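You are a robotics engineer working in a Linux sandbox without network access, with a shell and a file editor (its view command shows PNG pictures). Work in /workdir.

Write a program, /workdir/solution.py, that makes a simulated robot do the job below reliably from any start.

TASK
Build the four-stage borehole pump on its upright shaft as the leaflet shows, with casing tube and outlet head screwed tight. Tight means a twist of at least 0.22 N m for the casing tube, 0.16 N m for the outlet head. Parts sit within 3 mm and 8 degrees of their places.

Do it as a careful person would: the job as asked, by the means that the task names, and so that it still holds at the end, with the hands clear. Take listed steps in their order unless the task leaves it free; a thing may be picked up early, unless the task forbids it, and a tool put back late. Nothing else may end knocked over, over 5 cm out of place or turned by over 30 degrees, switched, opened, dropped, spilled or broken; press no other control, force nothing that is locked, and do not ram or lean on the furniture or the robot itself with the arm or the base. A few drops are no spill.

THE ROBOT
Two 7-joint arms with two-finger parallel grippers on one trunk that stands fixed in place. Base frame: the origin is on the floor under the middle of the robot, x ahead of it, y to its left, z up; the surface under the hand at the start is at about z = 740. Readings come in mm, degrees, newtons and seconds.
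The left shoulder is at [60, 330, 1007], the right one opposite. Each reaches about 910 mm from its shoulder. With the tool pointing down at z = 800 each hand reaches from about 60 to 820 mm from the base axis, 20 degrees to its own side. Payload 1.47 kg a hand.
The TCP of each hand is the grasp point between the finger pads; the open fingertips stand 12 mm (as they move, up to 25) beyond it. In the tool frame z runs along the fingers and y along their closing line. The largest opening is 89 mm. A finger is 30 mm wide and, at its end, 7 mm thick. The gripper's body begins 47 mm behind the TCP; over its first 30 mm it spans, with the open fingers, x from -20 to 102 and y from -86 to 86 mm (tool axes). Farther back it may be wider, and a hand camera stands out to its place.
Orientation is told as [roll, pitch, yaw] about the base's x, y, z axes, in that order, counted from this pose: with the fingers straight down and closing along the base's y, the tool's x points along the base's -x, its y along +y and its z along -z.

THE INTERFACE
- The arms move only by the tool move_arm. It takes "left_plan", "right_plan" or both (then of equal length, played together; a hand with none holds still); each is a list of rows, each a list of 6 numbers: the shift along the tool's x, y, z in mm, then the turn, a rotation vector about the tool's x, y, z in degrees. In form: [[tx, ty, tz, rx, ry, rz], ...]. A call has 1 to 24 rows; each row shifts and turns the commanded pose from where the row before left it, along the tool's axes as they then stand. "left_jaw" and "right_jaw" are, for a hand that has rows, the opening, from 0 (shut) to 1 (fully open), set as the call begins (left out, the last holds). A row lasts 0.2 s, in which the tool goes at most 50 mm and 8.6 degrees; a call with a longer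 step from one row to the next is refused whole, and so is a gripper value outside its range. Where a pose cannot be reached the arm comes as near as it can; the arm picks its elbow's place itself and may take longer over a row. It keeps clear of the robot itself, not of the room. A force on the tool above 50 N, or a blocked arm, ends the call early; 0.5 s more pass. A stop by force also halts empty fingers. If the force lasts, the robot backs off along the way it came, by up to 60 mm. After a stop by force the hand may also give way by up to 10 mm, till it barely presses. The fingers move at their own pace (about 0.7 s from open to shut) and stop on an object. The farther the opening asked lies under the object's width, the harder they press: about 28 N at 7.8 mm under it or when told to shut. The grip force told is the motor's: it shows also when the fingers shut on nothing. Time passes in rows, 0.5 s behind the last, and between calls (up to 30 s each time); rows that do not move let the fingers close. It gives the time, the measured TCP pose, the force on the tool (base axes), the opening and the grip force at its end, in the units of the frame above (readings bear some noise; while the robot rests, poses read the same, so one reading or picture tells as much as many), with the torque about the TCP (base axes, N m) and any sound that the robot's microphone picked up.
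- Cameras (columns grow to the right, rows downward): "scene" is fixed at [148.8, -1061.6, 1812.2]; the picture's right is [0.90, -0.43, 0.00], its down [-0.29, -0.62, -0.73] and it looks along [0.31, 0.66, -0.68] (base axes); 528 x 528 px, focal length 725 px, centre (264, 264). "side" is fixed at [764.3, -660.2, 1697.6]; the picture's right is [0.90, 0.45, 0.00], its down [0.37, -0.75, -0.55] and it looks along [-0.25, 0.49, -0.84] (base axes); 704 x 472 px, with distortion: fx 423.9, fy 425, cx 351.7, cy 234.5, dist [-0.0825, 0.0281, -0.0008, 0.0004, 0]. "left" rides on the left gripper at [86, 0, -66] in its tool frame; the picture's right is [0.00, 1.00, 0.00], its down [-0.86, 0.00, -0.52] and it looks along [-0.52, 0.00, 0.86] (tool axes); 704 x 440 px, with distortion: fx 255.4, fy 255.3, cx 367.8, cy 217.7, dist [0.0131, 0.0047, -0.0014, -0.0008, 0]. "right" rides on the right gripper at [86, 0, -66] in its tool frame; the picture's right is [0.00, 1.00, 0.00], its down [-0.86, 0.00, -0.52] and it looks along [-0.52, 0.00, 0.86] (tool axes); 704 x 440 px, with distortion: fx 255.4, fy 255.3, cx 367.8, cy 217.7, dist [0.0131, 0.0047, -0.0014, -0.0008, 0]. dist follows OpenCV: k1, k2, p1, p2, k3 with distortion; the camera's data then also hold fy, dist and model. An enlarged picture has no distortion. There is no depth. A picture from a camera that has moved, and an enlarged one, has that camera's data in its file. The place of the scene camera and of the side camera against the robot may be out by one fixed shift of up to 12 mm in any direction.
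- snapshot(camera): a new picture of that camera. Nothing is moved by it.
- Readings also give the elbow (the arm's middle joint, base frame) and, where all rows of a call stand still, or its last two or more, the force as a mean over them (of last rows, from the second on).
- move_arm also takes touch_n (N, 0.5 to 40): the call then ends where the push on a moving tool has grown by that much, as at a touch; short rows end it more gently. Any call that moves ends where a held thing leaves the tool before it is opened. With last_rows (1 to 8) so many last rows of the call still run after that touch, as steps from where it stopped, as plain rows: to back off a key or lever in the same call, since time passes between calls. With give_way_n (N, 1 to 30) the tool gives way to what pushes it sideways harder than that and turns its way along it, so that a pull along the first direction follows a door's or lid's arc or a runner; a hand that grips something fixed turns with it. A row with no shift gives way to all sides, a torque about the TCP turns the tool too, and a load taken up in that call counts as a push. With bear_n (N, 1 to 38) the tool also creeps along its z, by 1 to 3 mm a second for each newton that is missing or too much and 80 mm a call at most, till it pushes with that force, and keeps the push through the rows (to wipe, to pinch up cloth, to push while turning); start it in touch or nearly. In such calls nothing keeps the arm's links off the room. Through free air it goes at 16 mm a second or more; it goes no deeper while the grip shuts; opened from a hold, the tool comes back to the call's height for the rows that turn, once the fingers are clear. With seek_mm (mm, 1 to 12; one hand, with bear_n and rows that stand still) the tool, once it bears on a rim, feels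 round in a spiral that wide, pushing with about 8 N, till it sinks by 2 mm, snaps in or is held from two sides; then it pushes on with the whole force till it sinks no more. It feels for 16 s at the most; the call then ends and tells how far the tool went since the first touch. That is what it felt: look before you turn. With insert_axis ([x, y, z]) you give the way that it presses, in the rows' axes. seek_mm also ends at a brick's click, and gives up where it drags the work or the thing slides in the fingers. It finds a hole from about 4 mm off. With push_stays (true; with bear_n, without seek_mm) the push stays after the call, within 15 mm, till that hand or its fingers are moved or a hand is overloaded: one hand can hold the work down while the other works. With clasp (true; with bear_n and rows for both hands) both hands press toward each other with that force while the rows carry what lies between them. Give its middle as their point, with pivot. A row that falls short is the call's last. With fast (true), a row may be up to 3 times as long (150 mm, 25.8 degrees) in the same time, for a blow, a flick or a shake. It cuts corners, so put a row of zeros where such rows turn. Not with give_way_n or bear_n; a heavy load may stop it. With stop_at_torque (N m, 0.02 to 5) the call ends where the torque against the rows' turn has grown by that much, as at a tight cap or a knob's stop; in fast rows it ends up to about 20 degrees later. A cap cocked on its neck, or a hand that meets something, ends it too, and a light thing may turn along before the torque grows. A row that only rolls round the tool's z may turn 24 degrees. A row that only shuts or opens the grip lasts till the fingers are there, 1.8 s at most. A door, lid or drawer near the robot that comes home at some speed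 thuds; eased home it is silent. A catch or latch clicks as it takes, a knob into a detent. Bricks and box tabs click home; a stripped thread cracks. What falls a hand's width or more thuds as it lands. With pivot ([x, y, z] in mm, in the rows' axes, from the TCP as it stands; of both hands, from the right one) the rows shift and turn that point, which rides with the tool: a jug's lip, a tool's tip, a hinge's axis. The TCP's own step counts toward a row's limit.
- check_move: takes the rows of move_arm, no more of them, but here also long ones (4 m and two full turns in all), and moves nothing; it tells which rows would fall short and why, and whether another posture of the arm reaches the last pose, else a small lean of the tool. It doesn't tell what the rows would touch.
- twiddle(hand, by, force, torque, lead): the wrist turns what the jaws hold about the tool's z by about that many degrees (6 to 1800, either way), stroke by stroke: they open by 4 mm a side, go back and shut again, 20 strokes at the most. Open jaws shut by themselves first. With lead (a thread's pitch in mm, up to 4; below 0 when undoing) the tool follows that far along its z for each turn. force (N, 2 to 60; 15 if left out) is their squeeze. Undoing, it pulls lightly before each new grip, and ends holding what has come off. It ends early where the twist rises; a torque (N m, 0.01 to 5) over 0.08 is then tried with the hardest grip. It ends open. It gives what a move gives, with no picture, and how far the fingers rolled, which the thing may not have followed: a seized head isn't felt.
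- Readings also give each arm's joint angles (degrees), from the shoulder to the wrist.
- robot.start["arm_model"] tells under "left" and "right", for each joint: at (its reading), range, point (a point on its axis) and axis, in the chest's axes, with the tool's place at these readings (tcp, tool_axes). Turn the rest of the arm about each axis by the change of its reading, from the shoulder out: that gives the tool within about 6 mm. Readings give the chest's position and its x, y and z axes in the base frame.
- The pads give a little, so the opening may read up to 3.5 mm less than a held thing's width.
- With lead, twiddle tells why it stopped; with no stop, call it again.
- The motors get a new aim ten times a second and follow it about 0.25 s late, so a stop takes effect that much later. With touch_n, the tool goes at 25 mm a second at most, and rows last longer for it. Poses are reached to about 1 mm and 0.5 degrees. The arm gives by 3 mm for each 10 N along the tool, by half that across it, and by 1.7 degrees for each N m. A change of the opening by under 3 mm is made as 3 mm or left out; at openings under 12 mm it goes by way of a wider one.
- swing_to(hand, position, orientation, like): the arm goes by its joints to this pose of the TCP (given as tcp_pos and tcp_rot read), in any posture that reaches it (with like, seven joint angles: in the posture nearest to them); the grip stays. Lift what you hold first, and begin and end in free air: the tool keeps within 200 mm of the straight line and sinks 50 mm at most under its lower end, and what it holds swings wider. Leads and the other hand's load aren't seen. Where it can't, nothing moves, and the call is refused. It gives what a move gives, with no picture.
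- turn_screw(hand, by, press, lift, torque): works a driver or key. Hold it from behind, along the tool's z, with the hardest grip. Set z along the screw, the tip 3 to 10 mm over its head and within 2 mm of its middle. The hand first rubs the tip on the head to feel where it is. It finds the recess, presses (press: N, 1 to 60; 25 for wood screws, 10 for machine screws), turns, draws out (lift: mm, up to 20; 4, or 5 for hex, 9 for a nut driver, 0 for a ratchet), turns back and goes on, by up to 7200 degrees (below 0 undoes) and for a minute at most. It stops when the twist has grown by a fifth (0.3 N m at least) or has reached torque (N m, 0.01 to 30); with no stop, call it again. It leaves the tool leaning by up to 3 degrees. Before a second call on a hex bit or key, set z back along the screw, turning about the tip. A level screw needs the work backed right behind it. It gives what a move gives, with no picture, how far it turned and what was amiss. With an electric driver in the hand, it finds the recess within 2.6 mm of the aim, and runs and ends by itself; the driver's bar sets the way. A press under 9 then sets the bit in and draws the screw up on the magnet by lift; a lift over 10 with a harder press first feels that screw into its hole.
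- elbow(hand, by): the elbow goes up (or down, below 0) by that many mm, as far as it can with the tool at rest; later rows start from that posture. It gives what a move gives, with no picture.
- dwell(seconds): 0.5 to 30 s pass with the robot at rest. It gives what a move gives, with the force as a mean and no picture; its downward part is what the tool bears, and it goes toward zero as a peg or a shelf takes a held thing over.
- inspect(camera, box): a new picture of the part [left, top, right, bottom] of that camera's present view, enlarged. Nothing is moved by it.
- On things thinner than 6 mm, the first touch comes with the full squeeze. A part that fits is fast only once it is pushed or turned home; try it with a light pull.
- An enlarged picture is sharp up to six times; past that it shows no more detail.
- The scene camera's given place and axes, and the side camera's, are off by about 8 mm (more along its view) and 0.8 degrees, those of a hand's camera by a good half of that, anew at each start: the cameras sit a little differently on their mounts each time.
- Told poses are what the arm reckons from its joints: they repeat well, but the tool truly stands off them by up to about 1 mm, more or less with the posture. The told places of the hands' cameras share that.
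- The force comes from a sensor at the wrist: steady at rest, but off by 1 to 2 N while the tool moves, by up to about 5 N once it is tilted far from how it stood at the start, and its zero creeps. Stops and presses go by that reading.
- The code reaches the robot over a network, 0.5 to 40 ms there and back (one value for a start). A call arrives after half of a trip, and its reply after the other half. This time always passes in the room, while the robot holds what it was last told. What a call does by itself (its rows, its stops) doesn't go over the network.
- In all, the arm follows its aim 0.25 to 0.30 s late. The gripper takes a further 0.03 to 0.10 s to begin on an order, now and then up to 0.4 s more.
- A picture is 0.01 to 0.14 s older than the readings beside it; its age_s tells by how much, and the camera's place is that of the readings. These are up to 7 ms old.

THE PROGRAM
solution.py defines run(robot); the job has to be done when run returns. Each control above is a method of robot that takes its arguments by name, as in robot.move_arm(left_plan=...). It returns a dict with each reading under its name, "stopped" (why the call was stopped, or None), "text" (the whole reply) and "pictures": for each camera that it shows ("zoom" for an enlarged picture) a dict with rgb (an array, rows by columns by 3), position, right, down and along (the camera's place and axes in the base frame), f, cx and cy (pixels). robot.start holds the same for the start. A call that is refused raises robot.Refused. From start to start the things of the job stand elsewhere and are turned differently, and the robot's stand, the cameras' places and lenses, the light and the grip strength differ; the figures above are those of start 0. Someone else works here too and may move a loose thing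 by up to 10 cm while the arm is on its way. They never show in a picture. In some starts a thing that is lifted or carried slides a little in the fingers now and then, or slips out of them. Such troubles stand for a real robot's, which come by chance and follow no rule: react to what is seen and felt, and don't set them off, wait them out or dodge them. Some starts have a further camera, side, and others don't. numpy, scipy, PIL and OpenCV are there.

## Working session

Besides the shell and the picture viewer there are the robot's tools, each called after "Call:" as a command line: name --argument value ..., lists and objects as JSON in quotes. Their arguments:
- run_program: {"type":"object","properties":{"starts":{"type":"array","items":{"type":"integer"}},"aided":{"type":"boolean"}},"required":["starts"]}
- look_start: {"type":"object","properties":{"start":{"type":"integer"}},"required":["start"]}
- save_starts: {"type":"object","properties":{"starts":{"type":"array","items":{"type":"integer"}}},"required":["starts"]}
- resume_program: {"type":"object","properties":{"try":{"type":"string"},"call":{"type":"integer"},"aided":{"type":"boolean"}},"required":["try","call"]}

Start 0 reads:
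t: 0.0
left_tcp_pos: [368.1, 134.7, 1101.4]
left_tcp_rot: [0.0, 0.0, 0.0]
left_contact_force: [0.0, 0.0, 0.0]
left_ft_torque: [0.0, 0.0, 0.0]
left_grip_width: 88.8
left_finger_force: 0.0
left_joint angles: [70.2, -25.6, -28.9, 115.9, -12.0, 86.9, -135.6]
left_elbow: [55.1, 419.0, 1291.0]
right_tcp_pos: [357.6, -159.1, 1128.6]
right_tcp_rot: [0.0, 0.0, 0.0]
right_contact_force: [0.0, 0.0, 0.0]
right_ft_torque: [0.0, 0.0, 0.0]
right_grip_width: 88.8
right_finger_force: 0.0
right_joint angles: [68.7, -29.0, -27.5, 113.8, -13.0, 92.4, -136.3]
right_elbow: [45.8, -433.0, 1286.2]
chest position: [0.2, 0.2, 1007.0]
chest axes: [[1.0, -0.0002, 0.0], [0.0002, 1.0, 0.0], [0.0, 0.0, 1.0]]
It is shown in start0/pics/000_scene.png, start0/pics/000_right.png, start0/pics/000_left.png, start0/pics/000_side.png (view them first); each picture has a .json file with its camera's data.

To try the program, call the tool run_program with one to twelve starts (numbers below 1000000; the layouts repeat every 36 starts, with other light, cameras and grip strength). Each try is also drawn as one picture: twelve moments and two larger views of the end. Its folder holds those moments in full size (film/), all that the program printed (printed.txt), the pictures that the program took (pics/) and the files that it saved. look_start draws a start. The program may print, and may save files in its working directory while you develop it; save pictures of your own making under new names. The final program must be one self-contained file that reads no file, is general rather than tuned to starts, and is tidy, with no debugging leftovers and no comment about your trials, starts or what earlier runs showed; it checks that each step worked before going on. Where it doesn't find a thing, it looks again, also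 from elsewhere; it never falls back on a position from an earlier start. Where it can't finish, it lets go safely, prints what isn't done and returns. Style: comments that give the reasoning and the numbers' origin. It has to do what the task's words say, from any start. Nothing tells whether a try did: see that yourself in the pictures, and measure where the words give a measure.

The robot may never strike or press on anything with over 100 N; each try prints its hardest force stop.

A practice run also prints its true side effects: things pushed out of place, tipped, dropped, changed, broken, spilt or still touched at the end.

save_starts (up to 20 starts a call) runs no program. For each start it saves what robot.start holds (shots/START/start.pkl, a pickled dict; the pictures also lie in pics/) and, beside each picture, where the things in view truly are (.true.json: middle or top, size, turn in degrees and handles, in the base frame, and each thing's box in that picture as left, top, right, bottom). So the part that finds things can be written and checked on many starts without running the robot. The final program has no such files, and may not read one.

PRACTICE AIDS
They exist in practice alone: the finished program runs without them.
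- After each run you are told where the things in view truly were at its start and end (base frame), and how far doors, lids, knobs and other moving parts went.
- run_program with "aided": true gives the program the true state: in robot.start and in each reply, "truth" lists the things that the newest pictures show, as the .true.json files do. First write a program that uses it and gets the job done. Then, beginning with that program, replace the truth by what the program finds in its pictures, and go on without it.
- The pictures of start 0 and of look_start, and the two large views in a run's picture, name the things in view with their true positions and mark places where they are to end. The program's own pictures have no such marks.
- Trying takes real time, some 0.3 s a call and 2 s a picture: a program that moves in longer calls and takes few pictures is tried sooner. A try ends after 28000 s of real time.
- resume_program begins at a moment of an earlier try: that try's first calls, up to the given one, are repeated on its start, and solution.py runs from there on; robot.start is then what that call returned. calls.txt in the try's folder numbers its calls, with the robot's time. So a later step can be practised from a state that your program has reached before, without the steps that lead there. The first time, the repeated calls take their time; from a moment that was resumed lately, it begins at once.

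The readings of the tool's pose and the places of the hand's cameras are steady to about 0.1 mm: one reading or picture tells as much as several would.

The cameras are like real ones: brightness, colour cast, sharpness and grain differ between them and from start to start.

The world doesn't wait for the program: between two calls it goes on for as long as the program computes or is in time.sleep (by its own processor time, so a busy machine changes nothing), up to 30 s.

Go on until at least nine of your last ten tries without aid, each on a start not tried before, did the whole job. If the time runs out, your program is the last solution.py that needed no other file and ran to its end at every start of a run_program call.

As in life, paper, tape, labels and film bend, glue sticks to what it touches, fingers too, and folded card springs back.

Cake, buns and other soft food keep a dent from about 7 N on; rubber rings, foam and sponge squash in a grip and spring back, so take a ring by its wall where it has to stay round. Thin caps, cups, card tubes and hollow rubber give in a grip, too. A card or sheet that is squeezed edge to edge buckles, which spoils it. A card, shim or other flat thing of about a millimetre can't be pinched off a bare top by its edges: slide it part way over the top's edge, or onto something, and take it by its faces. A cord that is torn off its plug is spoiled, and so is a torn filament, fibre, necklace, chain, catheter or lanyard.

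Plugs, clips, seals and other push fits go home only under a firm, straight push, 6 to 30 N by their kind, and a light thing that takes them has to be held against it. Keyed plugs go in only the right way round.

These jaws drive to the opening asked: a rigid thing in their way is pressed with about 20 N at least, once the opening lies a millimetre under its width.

```bash
cd /workdir; ls -laR . | head -50; cat start0/pics/*.json; nproc; free -g; python3 -V
```

```text
.:
total 16
drwxr-xr-x  4 agent agent 4096 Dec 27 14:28 .
drwxr-xr-x 22 root  root  4096 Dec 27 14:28 ..
drwxr-xr-x  2 agent agent 4096 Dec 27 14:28 pics
drwxr-xr-x  3 agent agent 4096 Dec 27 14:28 start0

./pics:
total 8
drwxr-xr-x 2 agent agent 4096 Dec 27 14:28 .
drwxr-xr-x 4 agent agent 4096 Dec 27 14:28 ..

./start0:
total 12
drwxr-xr-x 3 agent agent 4096 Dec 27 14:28 .
drwxr-xr-x 4 agent agent 4096 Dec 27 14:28 ..
drwxr-xr-x 2 agent agent 4096 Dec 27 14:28 pics

./start0/pics:
total 1916
drwxr-xr-x 2 agent agent   4096 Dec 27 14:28 .
drwxr-xr-x 3 agent agent   4096 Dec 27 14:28 ..
-rw-r--r-- 1 agent agent    272 Jan  1  1970 000_left.json
-rw-r--r-- 1 agent agent 469167 Jan  1  1970 000_left.png
-rw-r--r-- 1 agent agent    275 Jan  1  1970 000_right.json
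-rw-r--r-- 1 agent agent 418244 Jan  1  1970 000_right.png
-rw-r--r-- 1 agent agent    197 Jan  1  1970 000_scene.json
-rw-r--r-- 1 agent agent 461846 Jan  1  1970 000_scene.png
-rw-r--r-- 1 agent agent    273 Jan  1  1970 000_side.json
-rw-r--r-- 1 agent agent 581489 Jan  1  1970 000_side.png
{"position": [282.0, 133.5, 1167.4], "right": [-0.0006, 1.0, 0.0004], "down": [0.8555, 0.0003, 0.5178], "along": [0.5178, 0.0006, -0.8555], "f": 255.4, "cx": 367.8, "cy": 217.7, "fy": 255.3, "dist": [0.0131, 0.0047, -0.0014, -0.0008, 0], "model": "radial", "age_s": 0.034}{"position": [271.8, -159.0, 1194.2], "right": [0.0005, 1.0, -0.0001], "down": [0.8557, -0.0005, 0.5174], "along": [0.5174, -0.0003, -0.8557], "f": 255.4, "cx": 367.8, "cy": 217.7, "fy": 255.3, "dist": [0.0131, 0.0047, -0.0014, -0.0008, 0], "model": "radial", "age_s": 0.047}{"position": [148.8, -1061.6, 1812.2], "right": [0.9039, -0.4277, 0.0], "down": [-0.2915, -0.6162, -0.7316], "along": [0.3129, 0.6614, -0.6817], "f": 725.3, "cx": 264.0, "cy": 264.0, "age_s": 0.07}{"position": [764.3, -660.2, 1697.6], "right": [0.895, 0.446, 0.0], "down": [0.3725, -0.7475, -0.5499], "along": [-0.2453, 0.4922, -0.8352], "f": 423.9, "cx": 351.7, "cy": 234.5, "fy": 425.0, "dist": [-0.0825, 0.0281, -0.0008, 0.0004, 0], "model": "radial", "age_s": 0.088}2
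               total        used        free      shared  buff/cache   available
Mem:               3           0           3           0           0           3
Swap:              0           0           0
Python 3.13.15
```

View /workdir/start0/pics/000_scene.png

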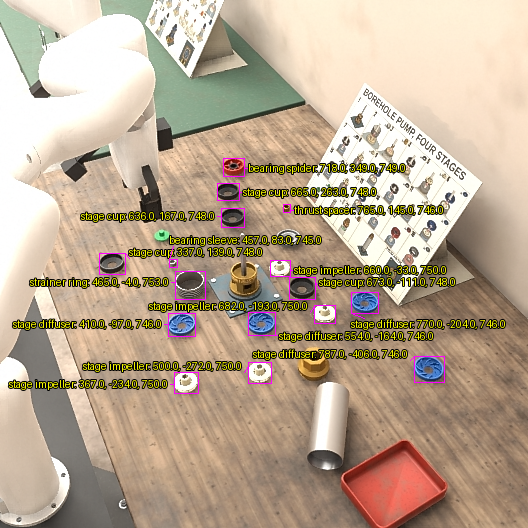

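View /workdir/start0/pics/000_right.png

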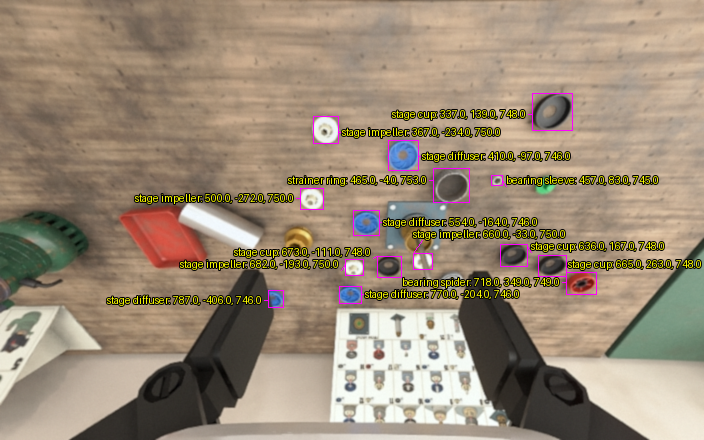

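View /workdir/start0/pics/000_left.png

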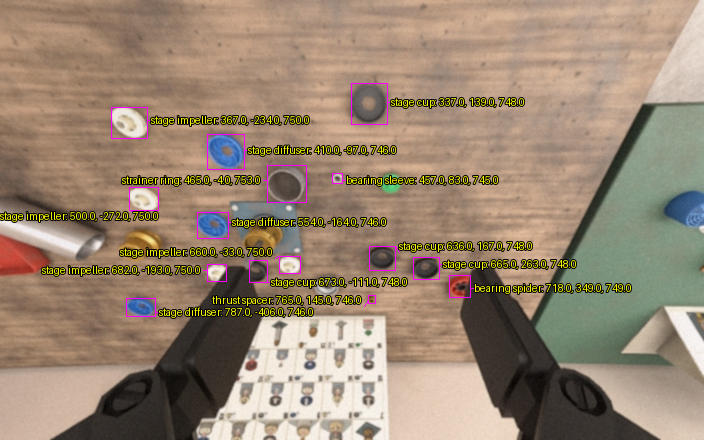

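View /workdir/start0/pics/000_side.png

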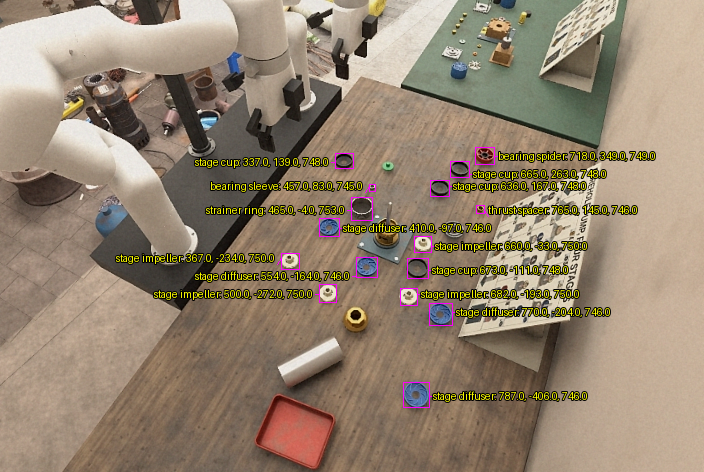

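Call:
save_starts --starts '[0,1,2,3,4,5,6,7,8,9,10,11,12,13,14,15,16,17,18,19]'

```text
shots/0: start.pkl, pics/000_scene.true.json, pics/000_right.true.json, pics/000_left.true.json, pics/000_side.true.json
shots/1: start.pkl, pics/000_scene.true.json, pics/000_right.true.json, pics/000_left.true.json, pics/000_side.true.json
shots/2: start.pkl, pics/000_scene.true.json, pics/000_right.true.json, pics/000_left.true.json, pics/000_side.true.json
shots/3: start.pkl, pics/000_scene.true.json, pics/000_right.true.json, pics/000_left.true.json, pics/000_side.true.json
shots/4: start.pkl, pics/000_scene.true.json, pics/000_right.true.json, pics/000_left.true.json, pics/000_side.true.json
shots/5: start.pkl, pics/000_scene.true.json, pics/000_right.true.json, pics/000_left.true.json, pics/000_side.true.json
shots/6: start.pkl, pics/000_scene.true.json, pics/000_right.true.json, pics/000_left.true.json, pics/000_side.true.json
shots/7: start.pkl, pics/000_scene.true.json, pics/000_right.true.json, pics/000_left.true.json, pics/000_side.true.json
shots/8: start.pkl, pics/000_scene.true.json, pics/000_right.true.json, pics/000_left.true.json, pics/000_side.true.json
shots/9: start.pkl, pics/000_scene.true.json, pics/000_right.true.json, pics/000_left.true.json, pics/000_side.true.json
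shots/10: start.pkl, pics/000_scene.true.json, pics/000_right.true.json, pics/000_left.true.json, pics/000_side.true.json
shots/11: start.pkl, pics/000_scene.true.json, pics/000_right.true.json, pics/000_left.true.json, pics/000_side.true.json
shots/12: start.pkl, pics/000_scene.true.json, pics/000_right.true.json, pics/000_left.true.json, pics/000_side.true.json
shots/13: start.pkl, pics/000_scene.true.json, pics/000_right.true.json, pics/000_left.true.json, pics/000_side.true.json
shots/14: start.pkl, pics/000_scene.true.json, pics/000_right.true.json, pics/000_left.true.json, pics/000_side.true.json
shots/15: start.pkl, pics/000_scene.true.json, pics/000_right.true.json, pics/000_left.true.json, pics/000_side.true.json
shots/16: start.pkl, pics/000_scene.true.json, pics/000_right.true.json, pics/000_left.true.json, pics/000_side.true.json
shots/17: start.pkl, pics/000_scene.true.json, pics/000_right.true.json, pics/000_left.true.json, pics/000_side.true.json
shots/18: start.pkl, pics/000_scene.true.json, pics/000_right.true.json, pics/000_left.true.json, pics/000_side.true.json
shots/19: start.pkl, pics/000_scene.true.json, pics/000_right.true.json, pics/000_left.true.json, pics/000_side.true.json
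```

```bash
cd /workdir; ls -R shots | head -40; cat shots/0/pics/*scene*.true.json; python3 -c "
import cv2, numpy, scipy; print(cv2.__version__, numpy.__version__, scipy.__version__)"; pip list 2>/dev/null; which gcc g++ cc
```

```text
shots:
0
1
10
11
12
13
14
15
16
17
18
19
2
3
4
5
6
7
8
9

shots/0:
pics
start.pkl

shots/0/pics:
000_left.json
000_left.png
000_left.true.json
000_right.json
000_right.png
000_right.true.json
000_scene.json
000_scene.png
000_scene.true.json
000_side.json
000_side.png
000_side.true.json

{"time_s": 0.0, "things": [{"name": "strainer ring", "centre": [465.0, -4.0, 753.0], "size": [59.0, 59.0, 26.0], "yaw": -54.0, "tilt": 0, "foot_top_z": [740.0, 766.0], "box": [175, 271, 205, 299]}, {"name": "thrust spacer", "centre": [765.0, 145.0, 746.0], "size": [17.0, 17.0, 12.0], "yaw": -2.0, "tilt": 0, "foot_top_z": [740.0, 752.0], "box": [283, 204, 290, 212]}, {"name": "stage cup", "centre": [673.0, -111.0, 748.0], "size": [54.0, 54.0, 16.0], "yaw": 96.0, "tilt": 0, "foot_top_z": [740.0, 755.0], "box": [289, 277, 315, 299]}, {"name": "stage impeller", "centre": [682.0, -193.0, 750.0], "size": [42.0, 43.0, 21.0], "yaw": 100.0, "tilt": 0, "foot_top_z": [740.0, 761.0], "box": [314, 305, 335, 323]}, {"name": "stage diffuser", "centre": [410.0, -97.0, 746.0], "size": [54.0, 54.0, 12.0], "yaw": 165.0, "tilt": 0, "foot_top_z": [740.0, 751.0], "box": [168, 313, 195, 336]}, {"name": "stage cup", "centre": [636.0, 167.0, 748.0], "size": [54.0, 54.0, 16.0], "yaw": -103.0, "tilt": 0, "foot_top_z": [740.0, 755.0], "box": [221, 208, 244, 227]}, {"name": "stage impeller", "centre": [660.0, -33.0, 750.0], "size": [42.0, 43.0, 21.0], "yaw": 37.0, "tilt": 0, "foot_top_z": [740.0, 761.0], "box": [270, 260, 290, 276]}, {"name": "stage diffuser", "centre": [787.0, -406.0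, 746.0], "size": [54.0, 54.0, 12.0], "yaw": -4.0, "tilt": 0, "foot_top_z": [740.0, 751.0], "box": [414, 356, 444, 382]}, {"name": "stage cup", "centre": [337.0, 139.0, 748.0], "size": [54.0, 54.0, 16.0], "yaw": 57.0, "tilt": 0, "foot_top_z": [740.0, 755.0], "box": [99, 253, 125, 274]}, {"name": "stage impeller", "centre": [500.0, -272.0, 750.0], "size": [42.0, 43.0, 21.0], "yaw": 70.0, "tilt": 0, "foot_top_z": [740.0, 761.0], "box": [248, 362, 271, 383]}, {"name": "stage diffuser", "centre": [770.0, -204.0, 746.0], "size": [54.0, 54.0, 12.0], "yaw": 54.0, "tilt": 0, "foot_top_z": [740.0, 751.0], "box": [351, 292, 378, 313]}, {"name": "stage cup", "centre": [665.0, 263.0, 748.0], "size": [54.0, 54.0, 16.0], "yaw": -99.0, "tilt": 0, "foot_top_z": [740.0, 755.0], "box": [217, 183, 239, 200]}, {"name": "stage impeller", "centre": [367.0, -234.0, 750.0], "size": [42.0, 43.0, 21.0], "yaw": 150.0, "tilt": 0, "foot_top_z": [740.0, 761.0], "box": [174, 372, 198, 393]}, {"name": "stage diffuser", "centre": [554.0, -164.0, 746.0], "size": [54.0, 54.0, 12.0], "yaw": -37.0, "tilt": 0, "foot_top_z": [740.0, 751.0], "box": [248, 312, 275, 335]}, {"name": "bearing sleeve", "centre": [457.0, 83.0, 745.0], "size": [16.0, 16.0, 11.0], "yaw": -76.0, "tilt": 0, "foot_top_z": [740.0, 751.0], "box": [169, 259, 177, 267]}, {"name": "bearing spider", "centre": [718.0, 349.0, 749.0], "size": [54.0, 54.0, 18.0], "yaw": -159.0, "tilt": 0, "foot_top_z": [740.0, 759.0], "box": [223, 158, 244, 176]}]}4.12.0 2.3.5 1.16.1which: no gcc in (/usr/local/sbin:/usr/local/bin:/usr/sbin:/usr/bin:/sbin:/bin)
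which: no g++ in (/usr/local/sbin:/usr/local/bin:/usr/sbin:/usr/bin:/sbin:/bin)
which: no cc in (/usr/local/sbin:/usr/local/bin:/usr/sbin:/usr/bin:/sbin:/bin)
```

```bash
cd /workdir; python3 -c "
import pickle, json, numpy as np
d=pickle.load(open('shots/0/start.pkl','rb'))
for k,v in d.items():
    if k=='pictures':
        for c,p in v.items(): print(c,{kk:(vv if kk!='rgb' else vv.shape) for kk,vv in p.items()})
    else: print(k,repr(v))
for s in range(20):
    names={}
    import glob
    for f in glob.glob(f'shots/{s}/pics/*.true.json'):
        j=json.load(open(f))
        for t in j['things']:
            names[(t['name'],tuple(t.get('centre',[])))]=t
    from collections import Counter
    print(s,Counter(k[0] for k in names), [k for k in j if k not in('things',)])
"

```

```text
stopped None
text 't: 0.0\nleft_tcp_pos: [368.1, 134.7, 1101.4]\nleft_tcp_rot: [0.0, 0.0, 0.0]\nleft_contact_force: [0.0, 0.0, 0.0]\nleft_ft_torque: [0.0, 0.0, 0.0]\nleft_grip_width: 88.8\nleft_finger_force: 0.0\nleft_joint angles: [70.2, -25.6, -28.9, 115.9, -12.0, 86.9, -135.6]\nleft_elbow: [55.1, 419.0, 1291.0]\nright_tcp_pos: [357.6, -159.1, 1128.6]\nright_tcp_rot: [0.0, 0.0, 0.0]\nright_contact_force: [0.0, 0.0, 0.0]\nright_ft_torque: [0.0, 0.0, 0.0]\nright_grip_width: 88.8\nright_finger_force: 0.0\nright_joint angles: [68.7, -29.0, -27.5, 113.8, -13.0, 92.4, -136.3]\nright_elbow: [45.8, -433.0, 1286.2]\nchest position: [0.2, 0.2, 1007.0]\nchest axes: [[1.0, -0.0002, 0.0], [0.0002, 1.0, 0.0], [0.0, 0.0, 1.0]]'
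t 0.0
left_tcp_pos [368.1, 134.7, 1101.4]
left_tcp_rot [0.0, 0.0, 0.0]
left_contact_force [0.0, 0.0, 0.0]
left_ft_torque [0.0, 0.0, 0.0]
left_grip_width 88.8
left_finger_force 0.0
left_joint angles [70.2, -25.6, -28.9, 115.9, -12.0, 86.9, -135.6]
left_elbow [55.1, 419.0, 1291.0]
right_tcp_pos [357.6, -159.1, 1128.6]
right_tcp_rot [0.0, 0.0, 0.0]
right_contact_force [0.0, 0.0, 0.0]
right_ft_torque [0.0, 0.0, 0.0]
right_grip_width 88.8
right_finger_force 0.0
right_joint angles [68.7, -29.0, -27.5, 113.8, -13.0, 92.4, -136.3]
right_elbow [45.8, -433.0, 1286.2]
chest position [0.2, 0.2, 1007.0]
chest axes [[1.0, -0.0002, 0.0], [0.0002, 1.0, 0.0], [0.0, 0.0, 1.0]]
scene {'position': array([  148.8, -1061.6,  1812.2]), 'right': array([ 0.9039, -0.4277,  0.    ]), 'down': array([-0.2915, -0.6162, -0.7316]), 'along': array([ 0.3129,  0.6614, -0.6817]), 'f': 725.3, 'cx': 264.0, 'cy': 264.0, 'age_s': 0.07, 'rgb': (528, 528, 3)}
right {'position': array([ 271.8, -159. , 1194.2]), 'right': array([ 5.e-04,  1.e+00, -1.e-04]), 'down': array([ 8.557e-01, -5.000e-04,  5.174e-01]), 'along': array([ 5.174e-01, -3.000e-04, -8.557e-01]), 'f': 255.4, 'cx': 367.8, 'cy': 217.7, 'fy': 255.3, 'dist': array([ 0.0131,  0.0047, -0.0014, -0.0008,  0.    ]), 'model': 'radial', 'age_s': 0.047, 'rgb': (440, 704, 3)}
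left {'position': array([ 282. ,  133.5, 1167.4]), 'right': array([-6.e-04,  1.e+00,  4.e-04]), 'down': array([8.555e-01, 3.000e-04, 5.178e-01]), 'along': array([ 5.178e-01,  6.000e-04, -8.555e-01]), 'f': 255.4, 'cx': 367.8, 'cy': 217.7, 'fy': 255.3, 'dist': array([ 0.0131,  0.0047, -0.0014, -0.0008,  0.    ]), 'model': 'radial', 'age_s': 0.034, 'rgb': (440, 704, 3)}
side {'position': array([ 764.3, -660.2, 1697.6]), 'right': array([0.895, 0.446, 0.   ]), 'down': array([ 0.3725, -0.7475, -0.5499]), 'along': array([-0.2453,  0.4922, -0.8352]), 'f': 423.9, 'cx': 351.7, 'cy': 234.5, 'fy': 425.0, 'dist': array([-0.0825,  0.0281, -0.0008,  0.0004,  0.    ]), 'model': 'radial', 'age_s': 0.088, 'rgb': (472, 704, 3)}
arm_model {'left': {'at': [70.16, -25.58, -28.86, 115.94, -12.05, 86.86, -135.56], 'range': [[-175.0, 175.0], [-116.0, 118.0], [-175.0, 175.0], [-3.0, 181.0], [-175.0, 175.0], [-95.0, 178.0], [-175.0, 175.0]], 'point': [[60.0, 330.0, 0.0], [60.0, 330.0, 0.0], [17.1, 449.0, 264.3], [55.0, 418.6, 284.1], [313.6, 188.0, 341.1], [313.6, 188.0, 341.1], [367.9, 134.8, 244.2]], 'axis': [[0.0, 0.0, -1.0], [0.9407, 0.3394, 0.0], [0.1465, -0.4062, -0.902], [0.6761, 0.7067, -0.2084], [-0.7135, 0.6986, 0.0545], [0.6996, 0.7145, 0.0], [-0.0003, 0.0002, 1.0]], 'slides': [False, False, False, False, False, False, False], 'tcp': [368.0, 134.8, 94.4], 'tool_axes': [[-1.0, -0.0008, -0.0002], [-0.0008, 1.0, -0.0002], [0.0003, -0.0002, -1.0]]}, 'right': {'at': [68.71, -29.04, -27.46, 113.8, -12.97, 92.39, -136.25], 'range': [[-175.0, 175.0], [-116.0, 118.0], [-175.0, 175.0], [-3.0, 181.0], [-175.0, 175.0], [-95.0, 178.0], [-175.0, 175.0]], 'point': [[60.0, -330.0, 0.0], [60.0, -330.0, 0.0], [8.3, -462.5, 256.2], [45.7, -433.4, 278.8], [302.7, -211.5, 368.4], [302.7, -211.5, 368.4], [357.6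, -159.0, 271.4]], 'axis': [[0.0, 0.0, 1.0], [-0.9317, 0.3632, 0.0], [-0.1763, -0.4523, 0.8743], [-0.6804, 0.6979, 0.2239], [0.722, 0.6906, 0.0413], [-0.6912, 0.7226, -0.0003], [0.0, -0.0005, -1.0]], 'slides': [False, False, False, False, False, False, False], 'tcp': [357.7, -159.1, 121.6], 'tool_axes': [[-1.0, 0.0003, 0.0], [0.0003, 1.0, -0.0005], [0.0, -0.0005, -1.0]]}}
0 Counter({'stage cup': 4, 'stage impeller': 4, 'stage diffuser': 4, 'strainer ring': 1, 'thrust spacer': 1, 'bearing sleeve': 1, 'bearing spider': 1}) ['time_s']
1 Counter({'stage cup': 4, 'stage impeller': 4, 'stage diffuser': 4, 'strainer ring': 1, 'thrust spacer': 1, 'bearing sleeve': 1, 'bearing spider': 1}) ['time_s']
2 Counter({'stage cup': 4, 'stage impeller': 4, 'stage diffuser': 4, 'strainer ring': 1, 'thrust spacer': 1, 'bearing sleeve': 1, 'bearing spider': 1}) ['time_s']
3 Counter({'stage cup': 4, 'stage impeller': 4, 'stage diffuser': 4, 'strainer ring': 1, 'thrust spacer': 1, 'bearing sleeve': 1, 'bearing spider': 1}) ['time_s']
4 Counter({'stage cup': 4, 'stage impeller': 4, 'stage diffuser': 4, 'strainer ring': 1, 'thrust spacer': 1, 'bearing sleeve': 1, 'bearing spider': 1}) ['time_s']
5 Counter({'stage cup': 4, 'stage impeller': 4, 'stage diffuser': 4, 'strainer ring': 1, 'thrust spacer': 1, 'bearing sleeve': 1, 'bearing spider': 1}) ['time_s']
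6 Counter({'stage cup': 4, 'stage impeller': 4, 'stage diffuser': 4, 'strainer ring': 1, 'thrust spacer': 1, 'bearing sleeve': 1, 'bearing spider': 1}) ['time_s']
7 Counter({'stage cup': 4, 'stage impeller': 4, 'stage diffuser': 4, 'strainer ring': 1, 'thrust spacer': 1, 'bearing sleeve': 1, 'bearing spider': 1}) ['time_s']
8 Counter({'stage cup': 4, 'stage impeller': 4, 'stage diffuser': 4, 'strainer ring': 1, 'thrust spacer': 1, 'bearing sleeve': 1, 'bearing spider': 1}) ['time_s']
9 Counter({'stage cup': 4, 'stage impeller': 4, 'stage diffuser': 4, 'strainer ring': 1, 'thrust spacer': 1, 'bearing sleeve': 1, 'bearing spider': 1}) ['time_s']
10 Counter({'stage cup': 4, 'stage impeller': 4, 'stage diffuser': 4, 'strainer ring': 1, 'thrust spacer': 1, 'bearing sleeve': 1, 'bearing spider': 1}) ['time_s']
11 Counter({'stage cup': 4, 'stage impeller': 4, 'stage diffuser': 4, 'strainer ring': 1, 'thrust spacer': 1, 'bearing sleeve': 1, 'bearing spider': 1}) ['time_s']
12 Counter({'stage cup': 4, 'stage impeller': 4, 'stage diffuser': 4, 'strainer ring': 1, 'thrust spacer': 1, 'bearing sleeve': 1, 'bearing spider': 1}) ['time_s']
13 Counter({'stage cup': 4, 'stage impeller': 4, 'stage diffuser': 4, 'strainer ring': 1, 'thrust spacer': 1, 'bearing sleeve': 1, 'bearing spider': 1}) ['time_s']
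14 Counter({'stage cup': 4, 'stage impeller': 4, 'stage diffuser': 4, 'strainer ring': 1, 'thrust spacer': 1, 'bearing sleeve': 1, 'bearing spider': 1}) ['time_s']
15 Counter({'stage cup': 4, 'stage impeller': 4, 'stage diffuser': 4, 'strainer ring': 1, 'thrust spacer': 1, 'bearing sleeve': 1, 'bearing spider': 1}) ['time_s']
16 Counter({'stage cup': 4, 'stage impeller': 4, 'stage diffuser': 4, 'strainer ring': 1, 'thrust spacer': 1, 'bearing sleeve': 1, 'bearing spider': 1}) ['time_s']
17 Counter({'stage cup': 4, 'stage impeller': 4, 'stage diffuser': 4, 'strainer ring': 1, 'thrust spacer': 1, 'bearing sleeve': 1, 'bearing spider': 1}) ['time_s']
18 Counter({'stage cup': 4, 'stage impeller': 4, 'stage diffuser': 4, 'strainer ring': 1, 'thrust spacer': 1, 'bearing sleeve': 1, 'bearing spider': 1}) ['time_s']
19 Counter({'stage cup': 4, 'stage impeller': 4, 'stage diffuser': 4, 'strainer ring': 1, 'thrust spacer': 1, 'bearing sleeve': 1, 'bearing spider': 1}) ['time_s']
```

Call:
look_start --start 1

```text
t: 0.0
left_tcp_pos: [334.2, 204.4, 1177.2]
left_tcp_rot: [-0.1, 0.0, 0.1]
left_contact_force: [0.0, 0.0, 0.0]
left_ft_torque: [0.0, 0.0, 0.0]
left_grip_width: 88.8
left_finger_force: 0.0
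left_joint angles: [68.3, -35.0, -26.0, 108.8, -14.9, 102.9, -136.8]
left_elbow: [33.9, 459.1, 1274.1]
right_tcp_pos: [385.3, -71.6, 1092.8]
right_tcp_rot: [0.0, 0.0, 0.0]
right_contact_force: [0.0, 0.0, 0.0]
right_ft_torque: [0.0, 0.0, 0.0]
right_grip_width: 88.8
right_finger_force: 0.0
right_joint angles: [37.6, -12.1, 0.7, 109.1, 0.2, 83.0, -141.7]
right_elbow: [51.0, -336.1, 1303.9]
chest position: [-0.3, 0.1, 1006.9]
chest axes: [[1.0, 0.0, 0.0], [0.0, 1.0, 0.0], [0.0, 0.0, 1.0]]
pictures: runs/002_start1/pics/000_scene.png, runs/002_start1/pics/000_right.png, runs/002_start1/pics/000_left.png, runs/002_start1/pics/000_side.png
```

```bash
cd /workdir; cat > solution.py <<'EOF'
import numpy as np, cv2
def run(robot):
    for name, cam, box in [("a","scene",[305,75,500,270]),("b","scene",[200,230,290,320]),("c","scene",[280,330,400,480]),("d","scene",[130,140,320,280]),("e","right",[330,300,530,440])]:
        r = robot.inspect(camera=cam, box=box)
        print(r["text"])
        print({k:(v if k!="rgb" else v.shape) for k,v in r["pictures"]["zoom"].items()})
    print([m for m in dir(robot) if not m.startswith("_")])
EOF
```

```text
(no output)
```

Call:
run_program --starts '[0]'

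```text
start 0: the program ran to its end; ended at 0 s after 5 calls; force stops 0; side effects: none; picture: runs/003_start0/film.png
truly, at the start (base frame, mm): strainer ring middle [465.0, -4.0, 753.0], turned -54.0 degrees; thrust spacer middle [765.0, 145.0, 746.0], turned -2.0 degrees; stage cup middle [673.0, -111.0, 748.0], turned 96.0 degrees; stage impeller middle [682.0, -193.0, 750.0], turned 100.0 degrees; stage diffuser middle [410.0, -97.0, 746.0], turned 165.0 degrees; stage cup middle [636.0, 167.0, 748.0], turned -103.0 degrees; stage impeller middle [660.0, -33.0, 750.0], turned 37.0 degrees; stage diffuser middle [787.0, -406.0, 746.0], turned -4.0 degrees; stage cup middle [337.0, 139.0, 748.0], turned 57.0 degrees; stage impeller middle [500.0, -272.0, 750.0], turned 70.0 degrees; stage diffuser middle [770.0, -204.0, 746.0], turned 54.0 degrees; stage cup middle [665.0, 263.0, 748.0], turned -99.0 degrees; stage impeller middle [367.0, -234.0, 750.0], turned 150.0 degrees; stage diffuser middle [554.0, -164.0, 746.0], turned -37.0 degrees; bearing sleeve middle [457.0, 83.0, 745.0], turned -76.0 degrees; bearing spider middle [718.0, 349.0, 749.0], turned -159.0 degrees
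truly, at the end (base frame, mm): strainer ring middle [465.0, -4.0, 753.0], turned -54.0 degrees; thrust spacer middle [765.0, 145.0, 746.0], turned -2.0 degrees; stage cup middle [673.0, -111.0, 748.0], turned 96.0 degrees; stage impeller middle [682.0, -193.0, 750.0], turned 100.0 degrees; stage diffuser middle [410.0, -97.0, 746.0], turned 165.0 degrees; stage cup middle [636.0, 167.0, 748.0], turned -103.0 degrees; stage impeller middle [660.0, -33.0, 750.0], turned 37.0 degrees; stage diffuser middle [787.0, -406.0, 746.0], turned -4.0 degrees; stage cup middle [337.0, 139.0, 748.0], turned 57.0 degrees; stage impeller middle [500.0, -272.0, 750.0], turned 70.0 degrees; stage diffuser middle [770.0, -204.0, 746.0], turned 54.0 degrees; stage cup middle [665.0, 263.0, 748.0], turned -99.0 degrees; stage impeller middle [367.0, -234.0, 750.0], turned 150.0 degrees; stage diffuser middle [554.0, -164.0, 746.0], turned -37.0 degrees; bearing sleeve middle [457.0, 83.0, 745.0], turned -76.0 degrees; bearing spider middle [718.0, 349.0, 749.0], turned -159.0 degrees
2.71 times; it has an f, cx and cy of its own
{'position': array([  148.8, -1061.6,  1812.2]), 'right': array([ 0.9039, -0.4277,  0.    ]), 'down': array([-0.2915, -0.6162, -0.7316]), 'along': array([ 0.3129,  0.6614, -0.6817]), 'f': 1964.0, 'cx': -111.0, 'cy': 511.8, 'age_s': 0.084, 'rgb': (528, 528, 3)}
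5.87 times; it has an f, cx and cy of its own
{'position': array([  148.8, -1061.6,  1812.2]), 'right': array([ 0.9039, -0.4277,  0.    ]), 'down': array([-0.2915, -0.6162, -0.7316]), 'along': array([ 0.3129,  0.6614, -0.6817]), 'f': 4255.3, 'cx': 375.5, 'cy': 199.5, 'age_s': 0.114, 'rgb': (528, 528, 3)}
3.52 times; it has an f, cx and cy of its own
{'position': array([  148.8, -1061.6,  1812.2]), 'right': array([ 0.9039, -0.4277,  0.    ]), 'down': array([-0.2915, -0.6162, -0.7316]), 'along': array([ 0.3129,  0.6614, -0.6817]), 'f': 2553.2, 'cx': -3.5, 'cy': -232.3, 'age_s': 0.097, 'rgb': (528, 528, 3)}
2.78 times; it has an f, cx and cy of its own
{'position': array([  148.8, -1061.6,  1812.2]), 'right': array([ 0.9039, -0.4277,  0.    ]), 'down': array([-0.2915, -0.6162, -0.7316]), 'along': array([ 0.3129,  0.6614, -0.6817]), 'f': 2015.7, 'cx': 372.4, 'cy': 414.1, 'age_s': 0.117, 'rgb': (528, 528, 3)}
3.19 times; it has an f, cx and cy of its own
{'position': array([ 271.7, -158.9, 1194.2]), 'right': array([ 2.e-04,  1.e+00, -4.e-04]), 'down': array([ 8.557e-01, -1.000e-04,  5.175e-01]), 'along': array([ 5.175e-01, -3.000e-04, -8.557e-01]), 'f': 815.7, 'cx': 154.5, 'cy': -262.1, 'age_s': 0.045, 'rgb': (442, 704, 3)}
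['Refused', 'start']
```

View /workdir/runs/002_start1/pics/000_scene.png

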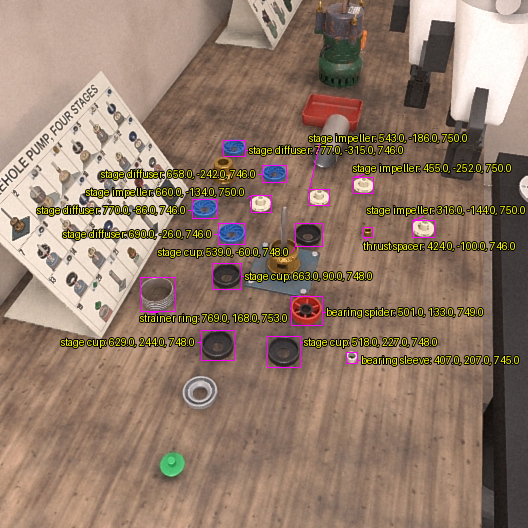

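```bash
cd /workdir; ls -R runs/003_start0; cat runs/003_start0/calls.txt
```

```text
runs/003_start0:
calls.txt
film
film.png
pics
printed.txt
solution.py

runs/003_start0/film:
00_0s.png
01_0s.png
02_0s.png
03_0s.png
04_0s.png
05_0s.png
06_0s.png
07_0s.png
08_0s.png
09_0s.png
10_0s.png
11_0s.png

runs/003_start0/pics:
000_left.json
000_left.png
000_right.json
000_right.png
000_scene.json
000_scene.png
000_side.json
000_side.png
001_zoom.json
001_zoom.png
002_zoom.json
002_zoom.png
003_zoom.json
003_zoom.png
004_zoom.json
004_zoom.png
005_zoom.json
005_zoom.png
1 0.1 s inspect
2 0.1 s inspect
3 0.2 s inspect
4 0.2 s inspect
5 0.2 s inspect
```

View /workdir/runs/003_start0/film.png

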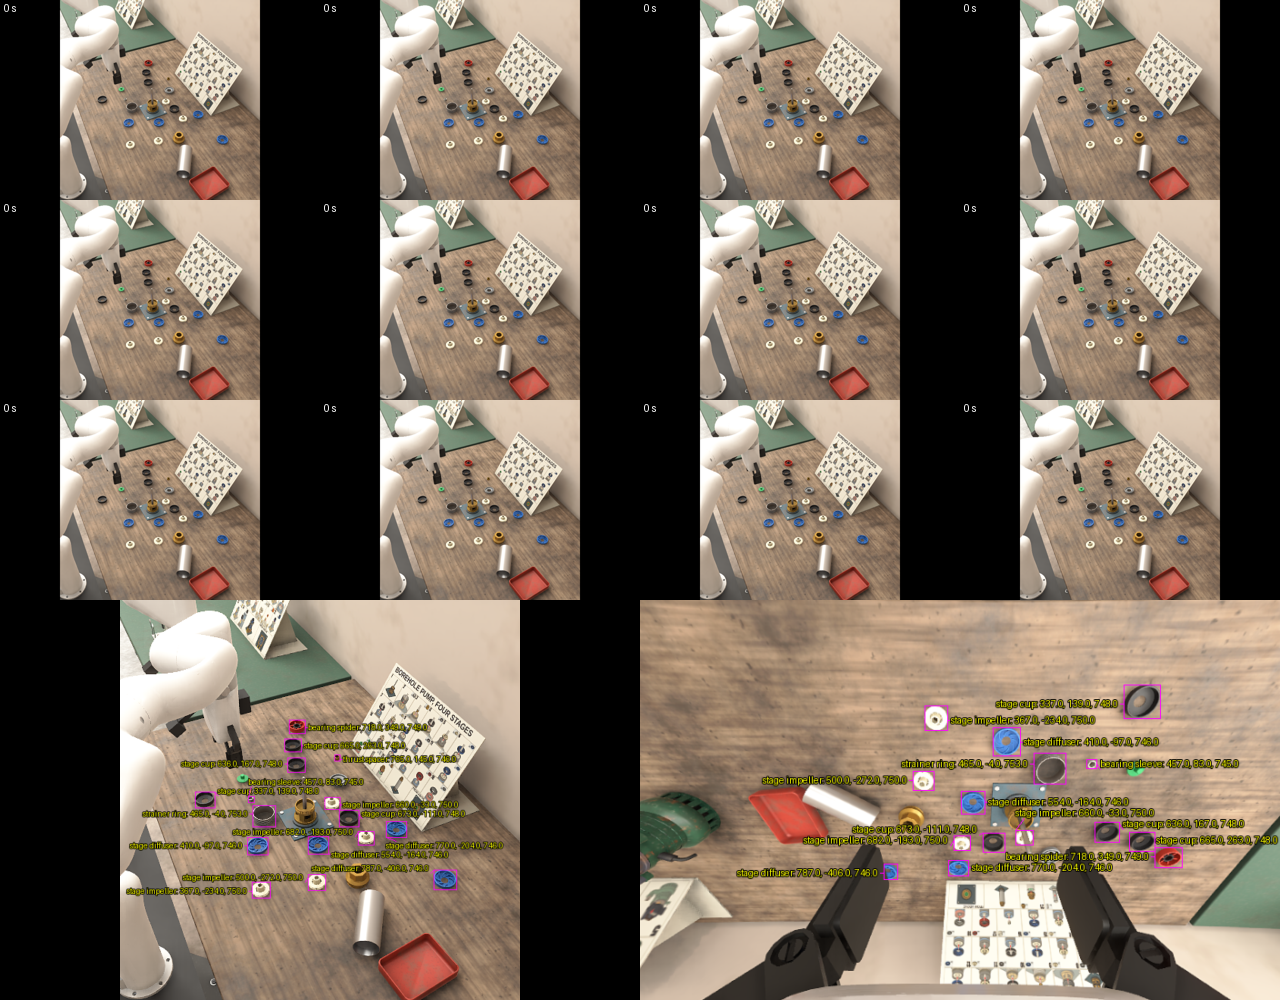

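```bash
cd /workdir; mkdir -p v; python3 -c "
import cv2, numpy as np
ims=[cv2.imread(f'runs/003_start0/pics/00{i}_zoom.png') for i in (1,2,3,4)]
cv2.imwrite('v/a.png',np.vstack([np.hstack(ims[:2]),np.hstack(ims[2:])]))"
```

```text
(no output)
```

View /workdir/v/a.png

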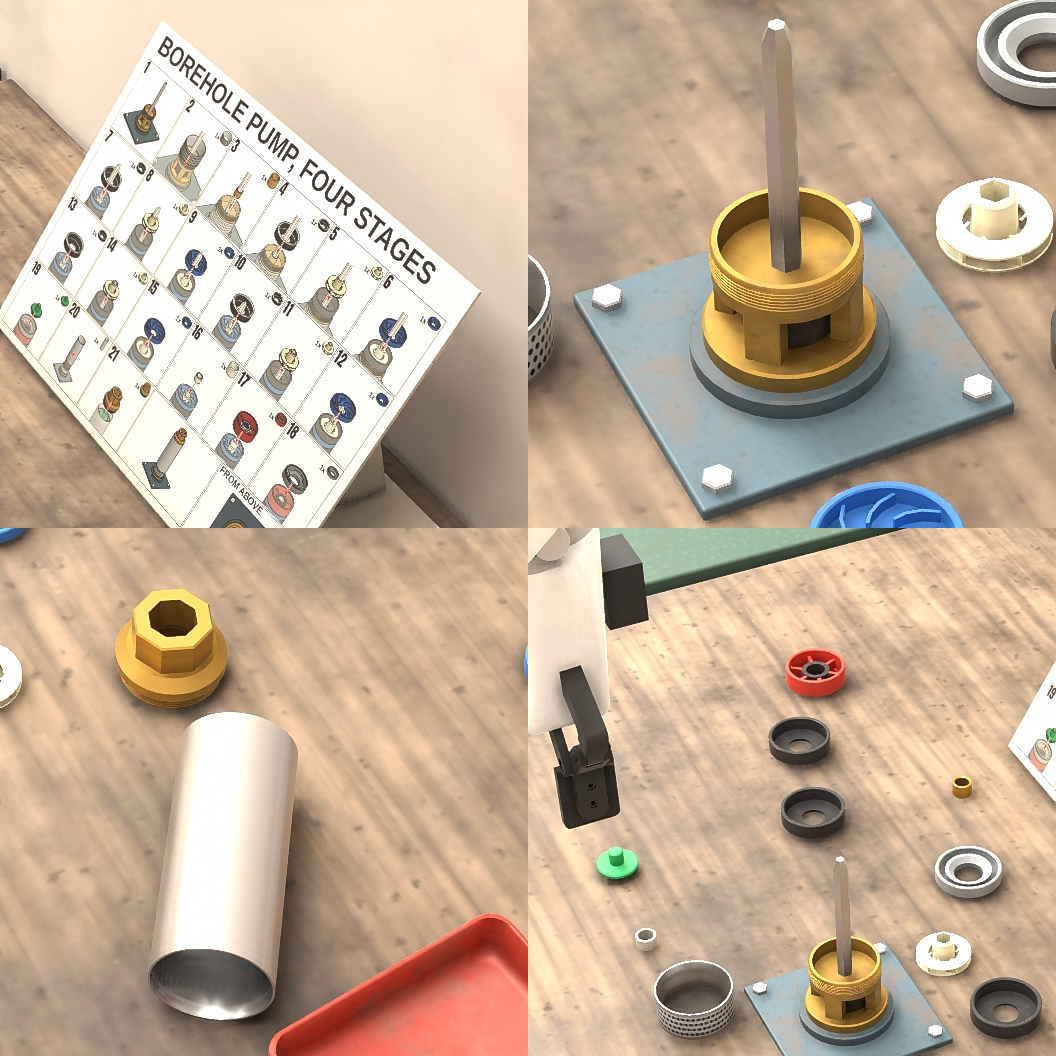

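```bash
cd /workdir; cat > solution.py <<'EOF'
import numpy as np, cv2
from scipy.spatial.transform import Rotation as Rot
R0=np.diag([-1.,1,-1])
def rpy(r,p,y): return Rot.from_euler('xyz',[r,p,y],degrees=True).as_matrix()@R0
def rows(p0,Ra,p1,Rb):
    rv=Rot.from_matrix(Ra.T@Rb).as_rotvec()
    n=int(max(1,np.ceil(np.linalg.norm(p1-p0)/45),np.ceil(np.degrees(np.linalg.norm(rv))/8)))
    out=[];R=Ra
    for i in range(n):
        out.append([*(R.T@(p1-p0)/n),*np.degrees(rv/n)])
        R=R@Rot.from_rotvec(rv/n).as_matrix()
    return [[float(x) for x in r] for r in out]
def run(robot):
    s=robot.start
    def go(h,p,e):
        nonlocal s
        s=robot.move_arm(**{h+"_plan":rows(np.array(s[h+"_tcp_pos"]),rpy(*s[h+"_tcp_rot"]),np.array(p,float),rpy(*e))})
        print(s["text"]); print(s.keys(), s["pictures"].keys())
    go("left",[400,300,1150],[0,0,0])
    go("right",[680,-20,1080],[0,-55,0])
    r=robot.snapshot(camera="right")
    print(r.keys())
    for y in (20,110,200):
      for x in (200,320,440):
        robot.inspect(camera="right",box=[x,y,x+160,y+100])
    print(robot.check_move(right_plan=[[0,0,600,0,0,0]]))
EOF
```

```text
(no output)
```

Call:
run_program --starts '[0]'

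```text
start 0: the program ran to its end; ended at 4 s after 13 calls; force stops 0; side effects: none; picture: runs/004_start0/film.png
truly, at the start (base frame, mm): strainer ring middle [465.0, -4.0, 753.0], turned -54.0 degrees; thrust spacer middle [765.0, 145.0, 746.0], turned -2.0 degrees; stage cup middle [673.0, -111.0, 748.0], turned 96.0 degrees; stage impeller middle [682.0, -193.0, 750.0], turned 100.0 degrees; stage diffuser middle [410.0, -97.0, 746.0], turned 165.0 degrees; stage cup middle [636.0, 167.0, 748.0], turned -103.0 degrees; stage impeller middle [660.0, -33.0, 750.0], turned 37.0 degrees; stage diffuser middle [787.0, -406.0, 746.0], turned -4.0 degrees; stage cup middle [337.0, 139.0, 748.0], turned 57.0 degrees; stage impeller middle [500.0, -272.0, 750.0], turned 70.0 degrees; stage diffuser middle [770.0, -204.0, 746.0], turned 54.0 degrees; stage cup middle [665.0, 263.0, 748.0], turned -99.0 degrees; stage impeller middle [367.0, -234.0, 750.0], turned 150.0 degrees; stage diffuser middle [554.0, -164.0, 746.0], turned -37.0 degrees; bearing sleeve middle [457.0, 83.0, 745.0], turned -76.0 degrees; bearing spider middle [718.0, 349.0, 749.0], turned -159.0 degrees
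truly, at the end (base frame, mm): strainer ring middle [465.0, -4.0, 753.0], turned -54.0 degrees; thrust spacer middle [765.0, 145.0, 746.0], turned -2.0 degrees; stage cup middle [673.0, -111.0, 748.0], turned 96.0 degrees; stage impeller middle [682.0, -193.0, 750.0], turned 100.0 degrees; stage diffuser middle [410.0, -97.0, 746.0], turned 165.0 degrees; stage cup middle [636.0, 167.0, 748.0], turned -103.0 degrees; stage impeller middle [660.0, -33.0, 750.0], turned 37.0 degrees; stage diffuser middle [787.0, -406.0, 746.0], turned -4.0 degrees; stage cup middle [337.0, 139.0, 748.0], turned 57.0 degrees; stage impeller middle [500.0, -272.0, 750.0], turned 70.0 degrees; stage diffuser middle [770.0, -204.0, 746.0], turned 54.0 degrees; stage cup middle [665.0, 263.0, 748.0], turned -99.0 degrees; stage impeller middle [367.0, -234.0, 750.0], turned 150.0 degrees; stage diffuser middle [554.0, -164.0, 746.0], turned -37.0 degrees; bearing sleeve middle [457.0, 83.0, 745.0], turned -76.0 degrees; bearing spider middle [718.0, 349.0, 749.0], turned -159.0 degrees
-159.3, 1128.5]
right_tcp_rot: [0.0, 0.0, 0.0]
right_contact_force: [-0.2, -0.1, -0.1]
right_ft_torque: [0.01, -0.03, 0.0]
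right_grip_width: 88.8
right_finger_force: 0.0
right_joint angles: [68.7, -29.1, -27.5, 113.8, -13.0, 92.4, -136.2]
right_elbow: [45.8, -433.0, 1286.2]
left joints allow a turn about the tool's z of: [70.0, -360.0]
chest position: [0.2, 0.1, 1007.0]
chest axes: [[1.0, 0.0, 0.0], [0.0, 1.0, 0.0001], [0.0, -0.0001, 1.0]]
dict_keys(['stopped', 'text', 't', 'left_tcp_pos', 'left_tcp_rot', 'left_contact_force', 'left_ft_torque', 'left_grip_width', 'left_finger_force', 'left_joint angles', 'left_elbow', 'right_tcp_pos', 'right_tcp_rot', 'right_contact_force', 'right_ft_torque', 'right_grip_width', 'right_finger_force', 'right_joint angles', 'right_elbow', "left joints allow a turn about the tool's z of", 'chest position', 'chest axes', 'pictures']) dict_keys([])
t: 3.6
left_tcp_pos: [399.5, 299.8, 1149.7]
left_tcp_rot: [0.0, 0.0, 0.0]
left_contact_force: [0.3, 0.0, 0.2]
left_ft_torque: [-0.01, 0.04, -0.01]
left_grip_width: 88.8
left_finger_force: 0.1
left_joint angles: [63.7, -34.7, -37.9, 109.1, -20.7, 99.0, -152.2]
left_elbow: [29.9, 463.0, 1270.9]
right_tcp_pos: [680.5, -20.4, 1079.6]
right_tcp_rot: [0.0, -54.8, 0.2]
right_contact_force: [-0.6, -1.8, 1.2]
right_ft_torque: [0.17, 0.1, 0.27]
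right_grip_width: 88.8
right_finger_force: 0.1
right_joint angles: [63.1, 18.0, -38.1, 101.2, -43.4, 20.8, -113.8]
right_elbow: [147.8, -229.0, 1273.0]
right joints allow a turn about the tool's z of: [360.0, -70.0]
chest position: [0.2, 0.1, 1007.0]
chest axes: [[1.0, 0.0, 0.0], [0.0, 1.0, 0.0001], [0.0, -0.0001, 1.0]]
dict_keys(['stopped', 'text', 't', 'left_tcp_pos', 'left_tcp_rot', 'left_contact_force', 'left_ft_torque', 'left_grip_width', 'left_finger_force', 'left_joint angles', 'left_elbow', 'right_tcp_pos', 'right_tcp_rot', 'right_contact_force', 'right_ft_torque', 'right_grip_width', 'right_finger_force', 'right_joint angles', 'right_elbow', "right joints allow a turn about the tool's z of", 'chest position', 'chest axes', 'pictures']) dict_keys([])
dict_keys(['stopped', 'text', 'taken', 'pictures'])
{'stopped': None, 'text': 'right hand would fall short: row 1 (row 1: the arm is stretched; short by 344.0 mm and 0.0 degrees; no clear posture reaches the last pose from here)', 'right hand would fall short': 'row 1 (row 1: the arm is stretched; short by 344.0 mm and 0.0 degrees; no clear posture reaches the last pose from here)', 'pictures': {}}
```

```bash
cd /workdir; ls runs/004_start0/pics; python3 -c "
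import cv2, numpy as np, glob
f=sorted(glob.glob('runs/004_start0/pics/*right.png'))[-1]
cv2.imwrite('v/a.png',cv2.imread(f)[::-1,::-1])"
```

```text
000_left.json
000_left.png
000_right.json
000_right.png
000_scene.json
000_scene.png
000_side.json
000_side.png
003_right.json
003_right.png
004_zoom.json
004_zoom.png
005_zoom.json
005_zoom.png
006_zoom.json
006_zoom.png
007_zoom.json
007_zoom.png
008_zoom.json
008_zoom.png
009_zoom.json
009_zoom.png
010_zoom.json
010_zoom.png
011_zoom.json
011_zoom.png
012_zoom.json
012_zoom.png
```

View /workdir/v/a.png

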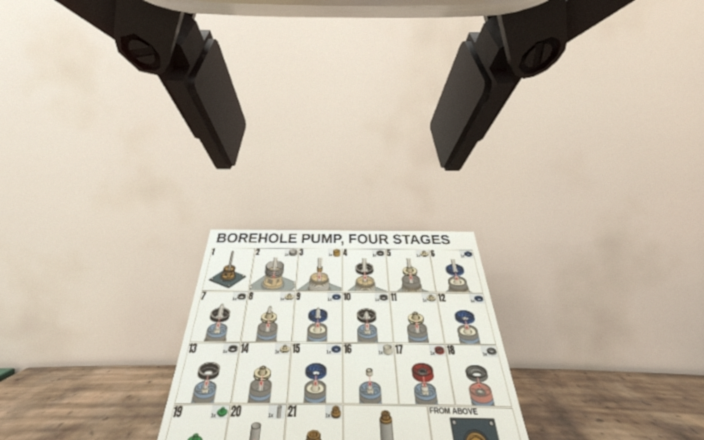

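```bash
cd /workdir; python3 - <<'EOF'
s=open('solution.py').read()
i=s.index('    go("left"')
s=s[:i]+'''    go("left",[400,300,1150],[0,0,0])
    go("right",[720,-20,1010],[0,-40,0])
    robot.snapshot(camera="right")
    for y in (10,120):
      for x in (190,310,430):
        robot.inspect(camera="right",box=[x-20,y-10,x+170,y+120])
'''
s=s.replace('''print(s["text"]); print(s.keys(), s["pictures"].keys())''','pass')
open('solution.py','w').write(s)
EOF
```

```text
(no output)
```

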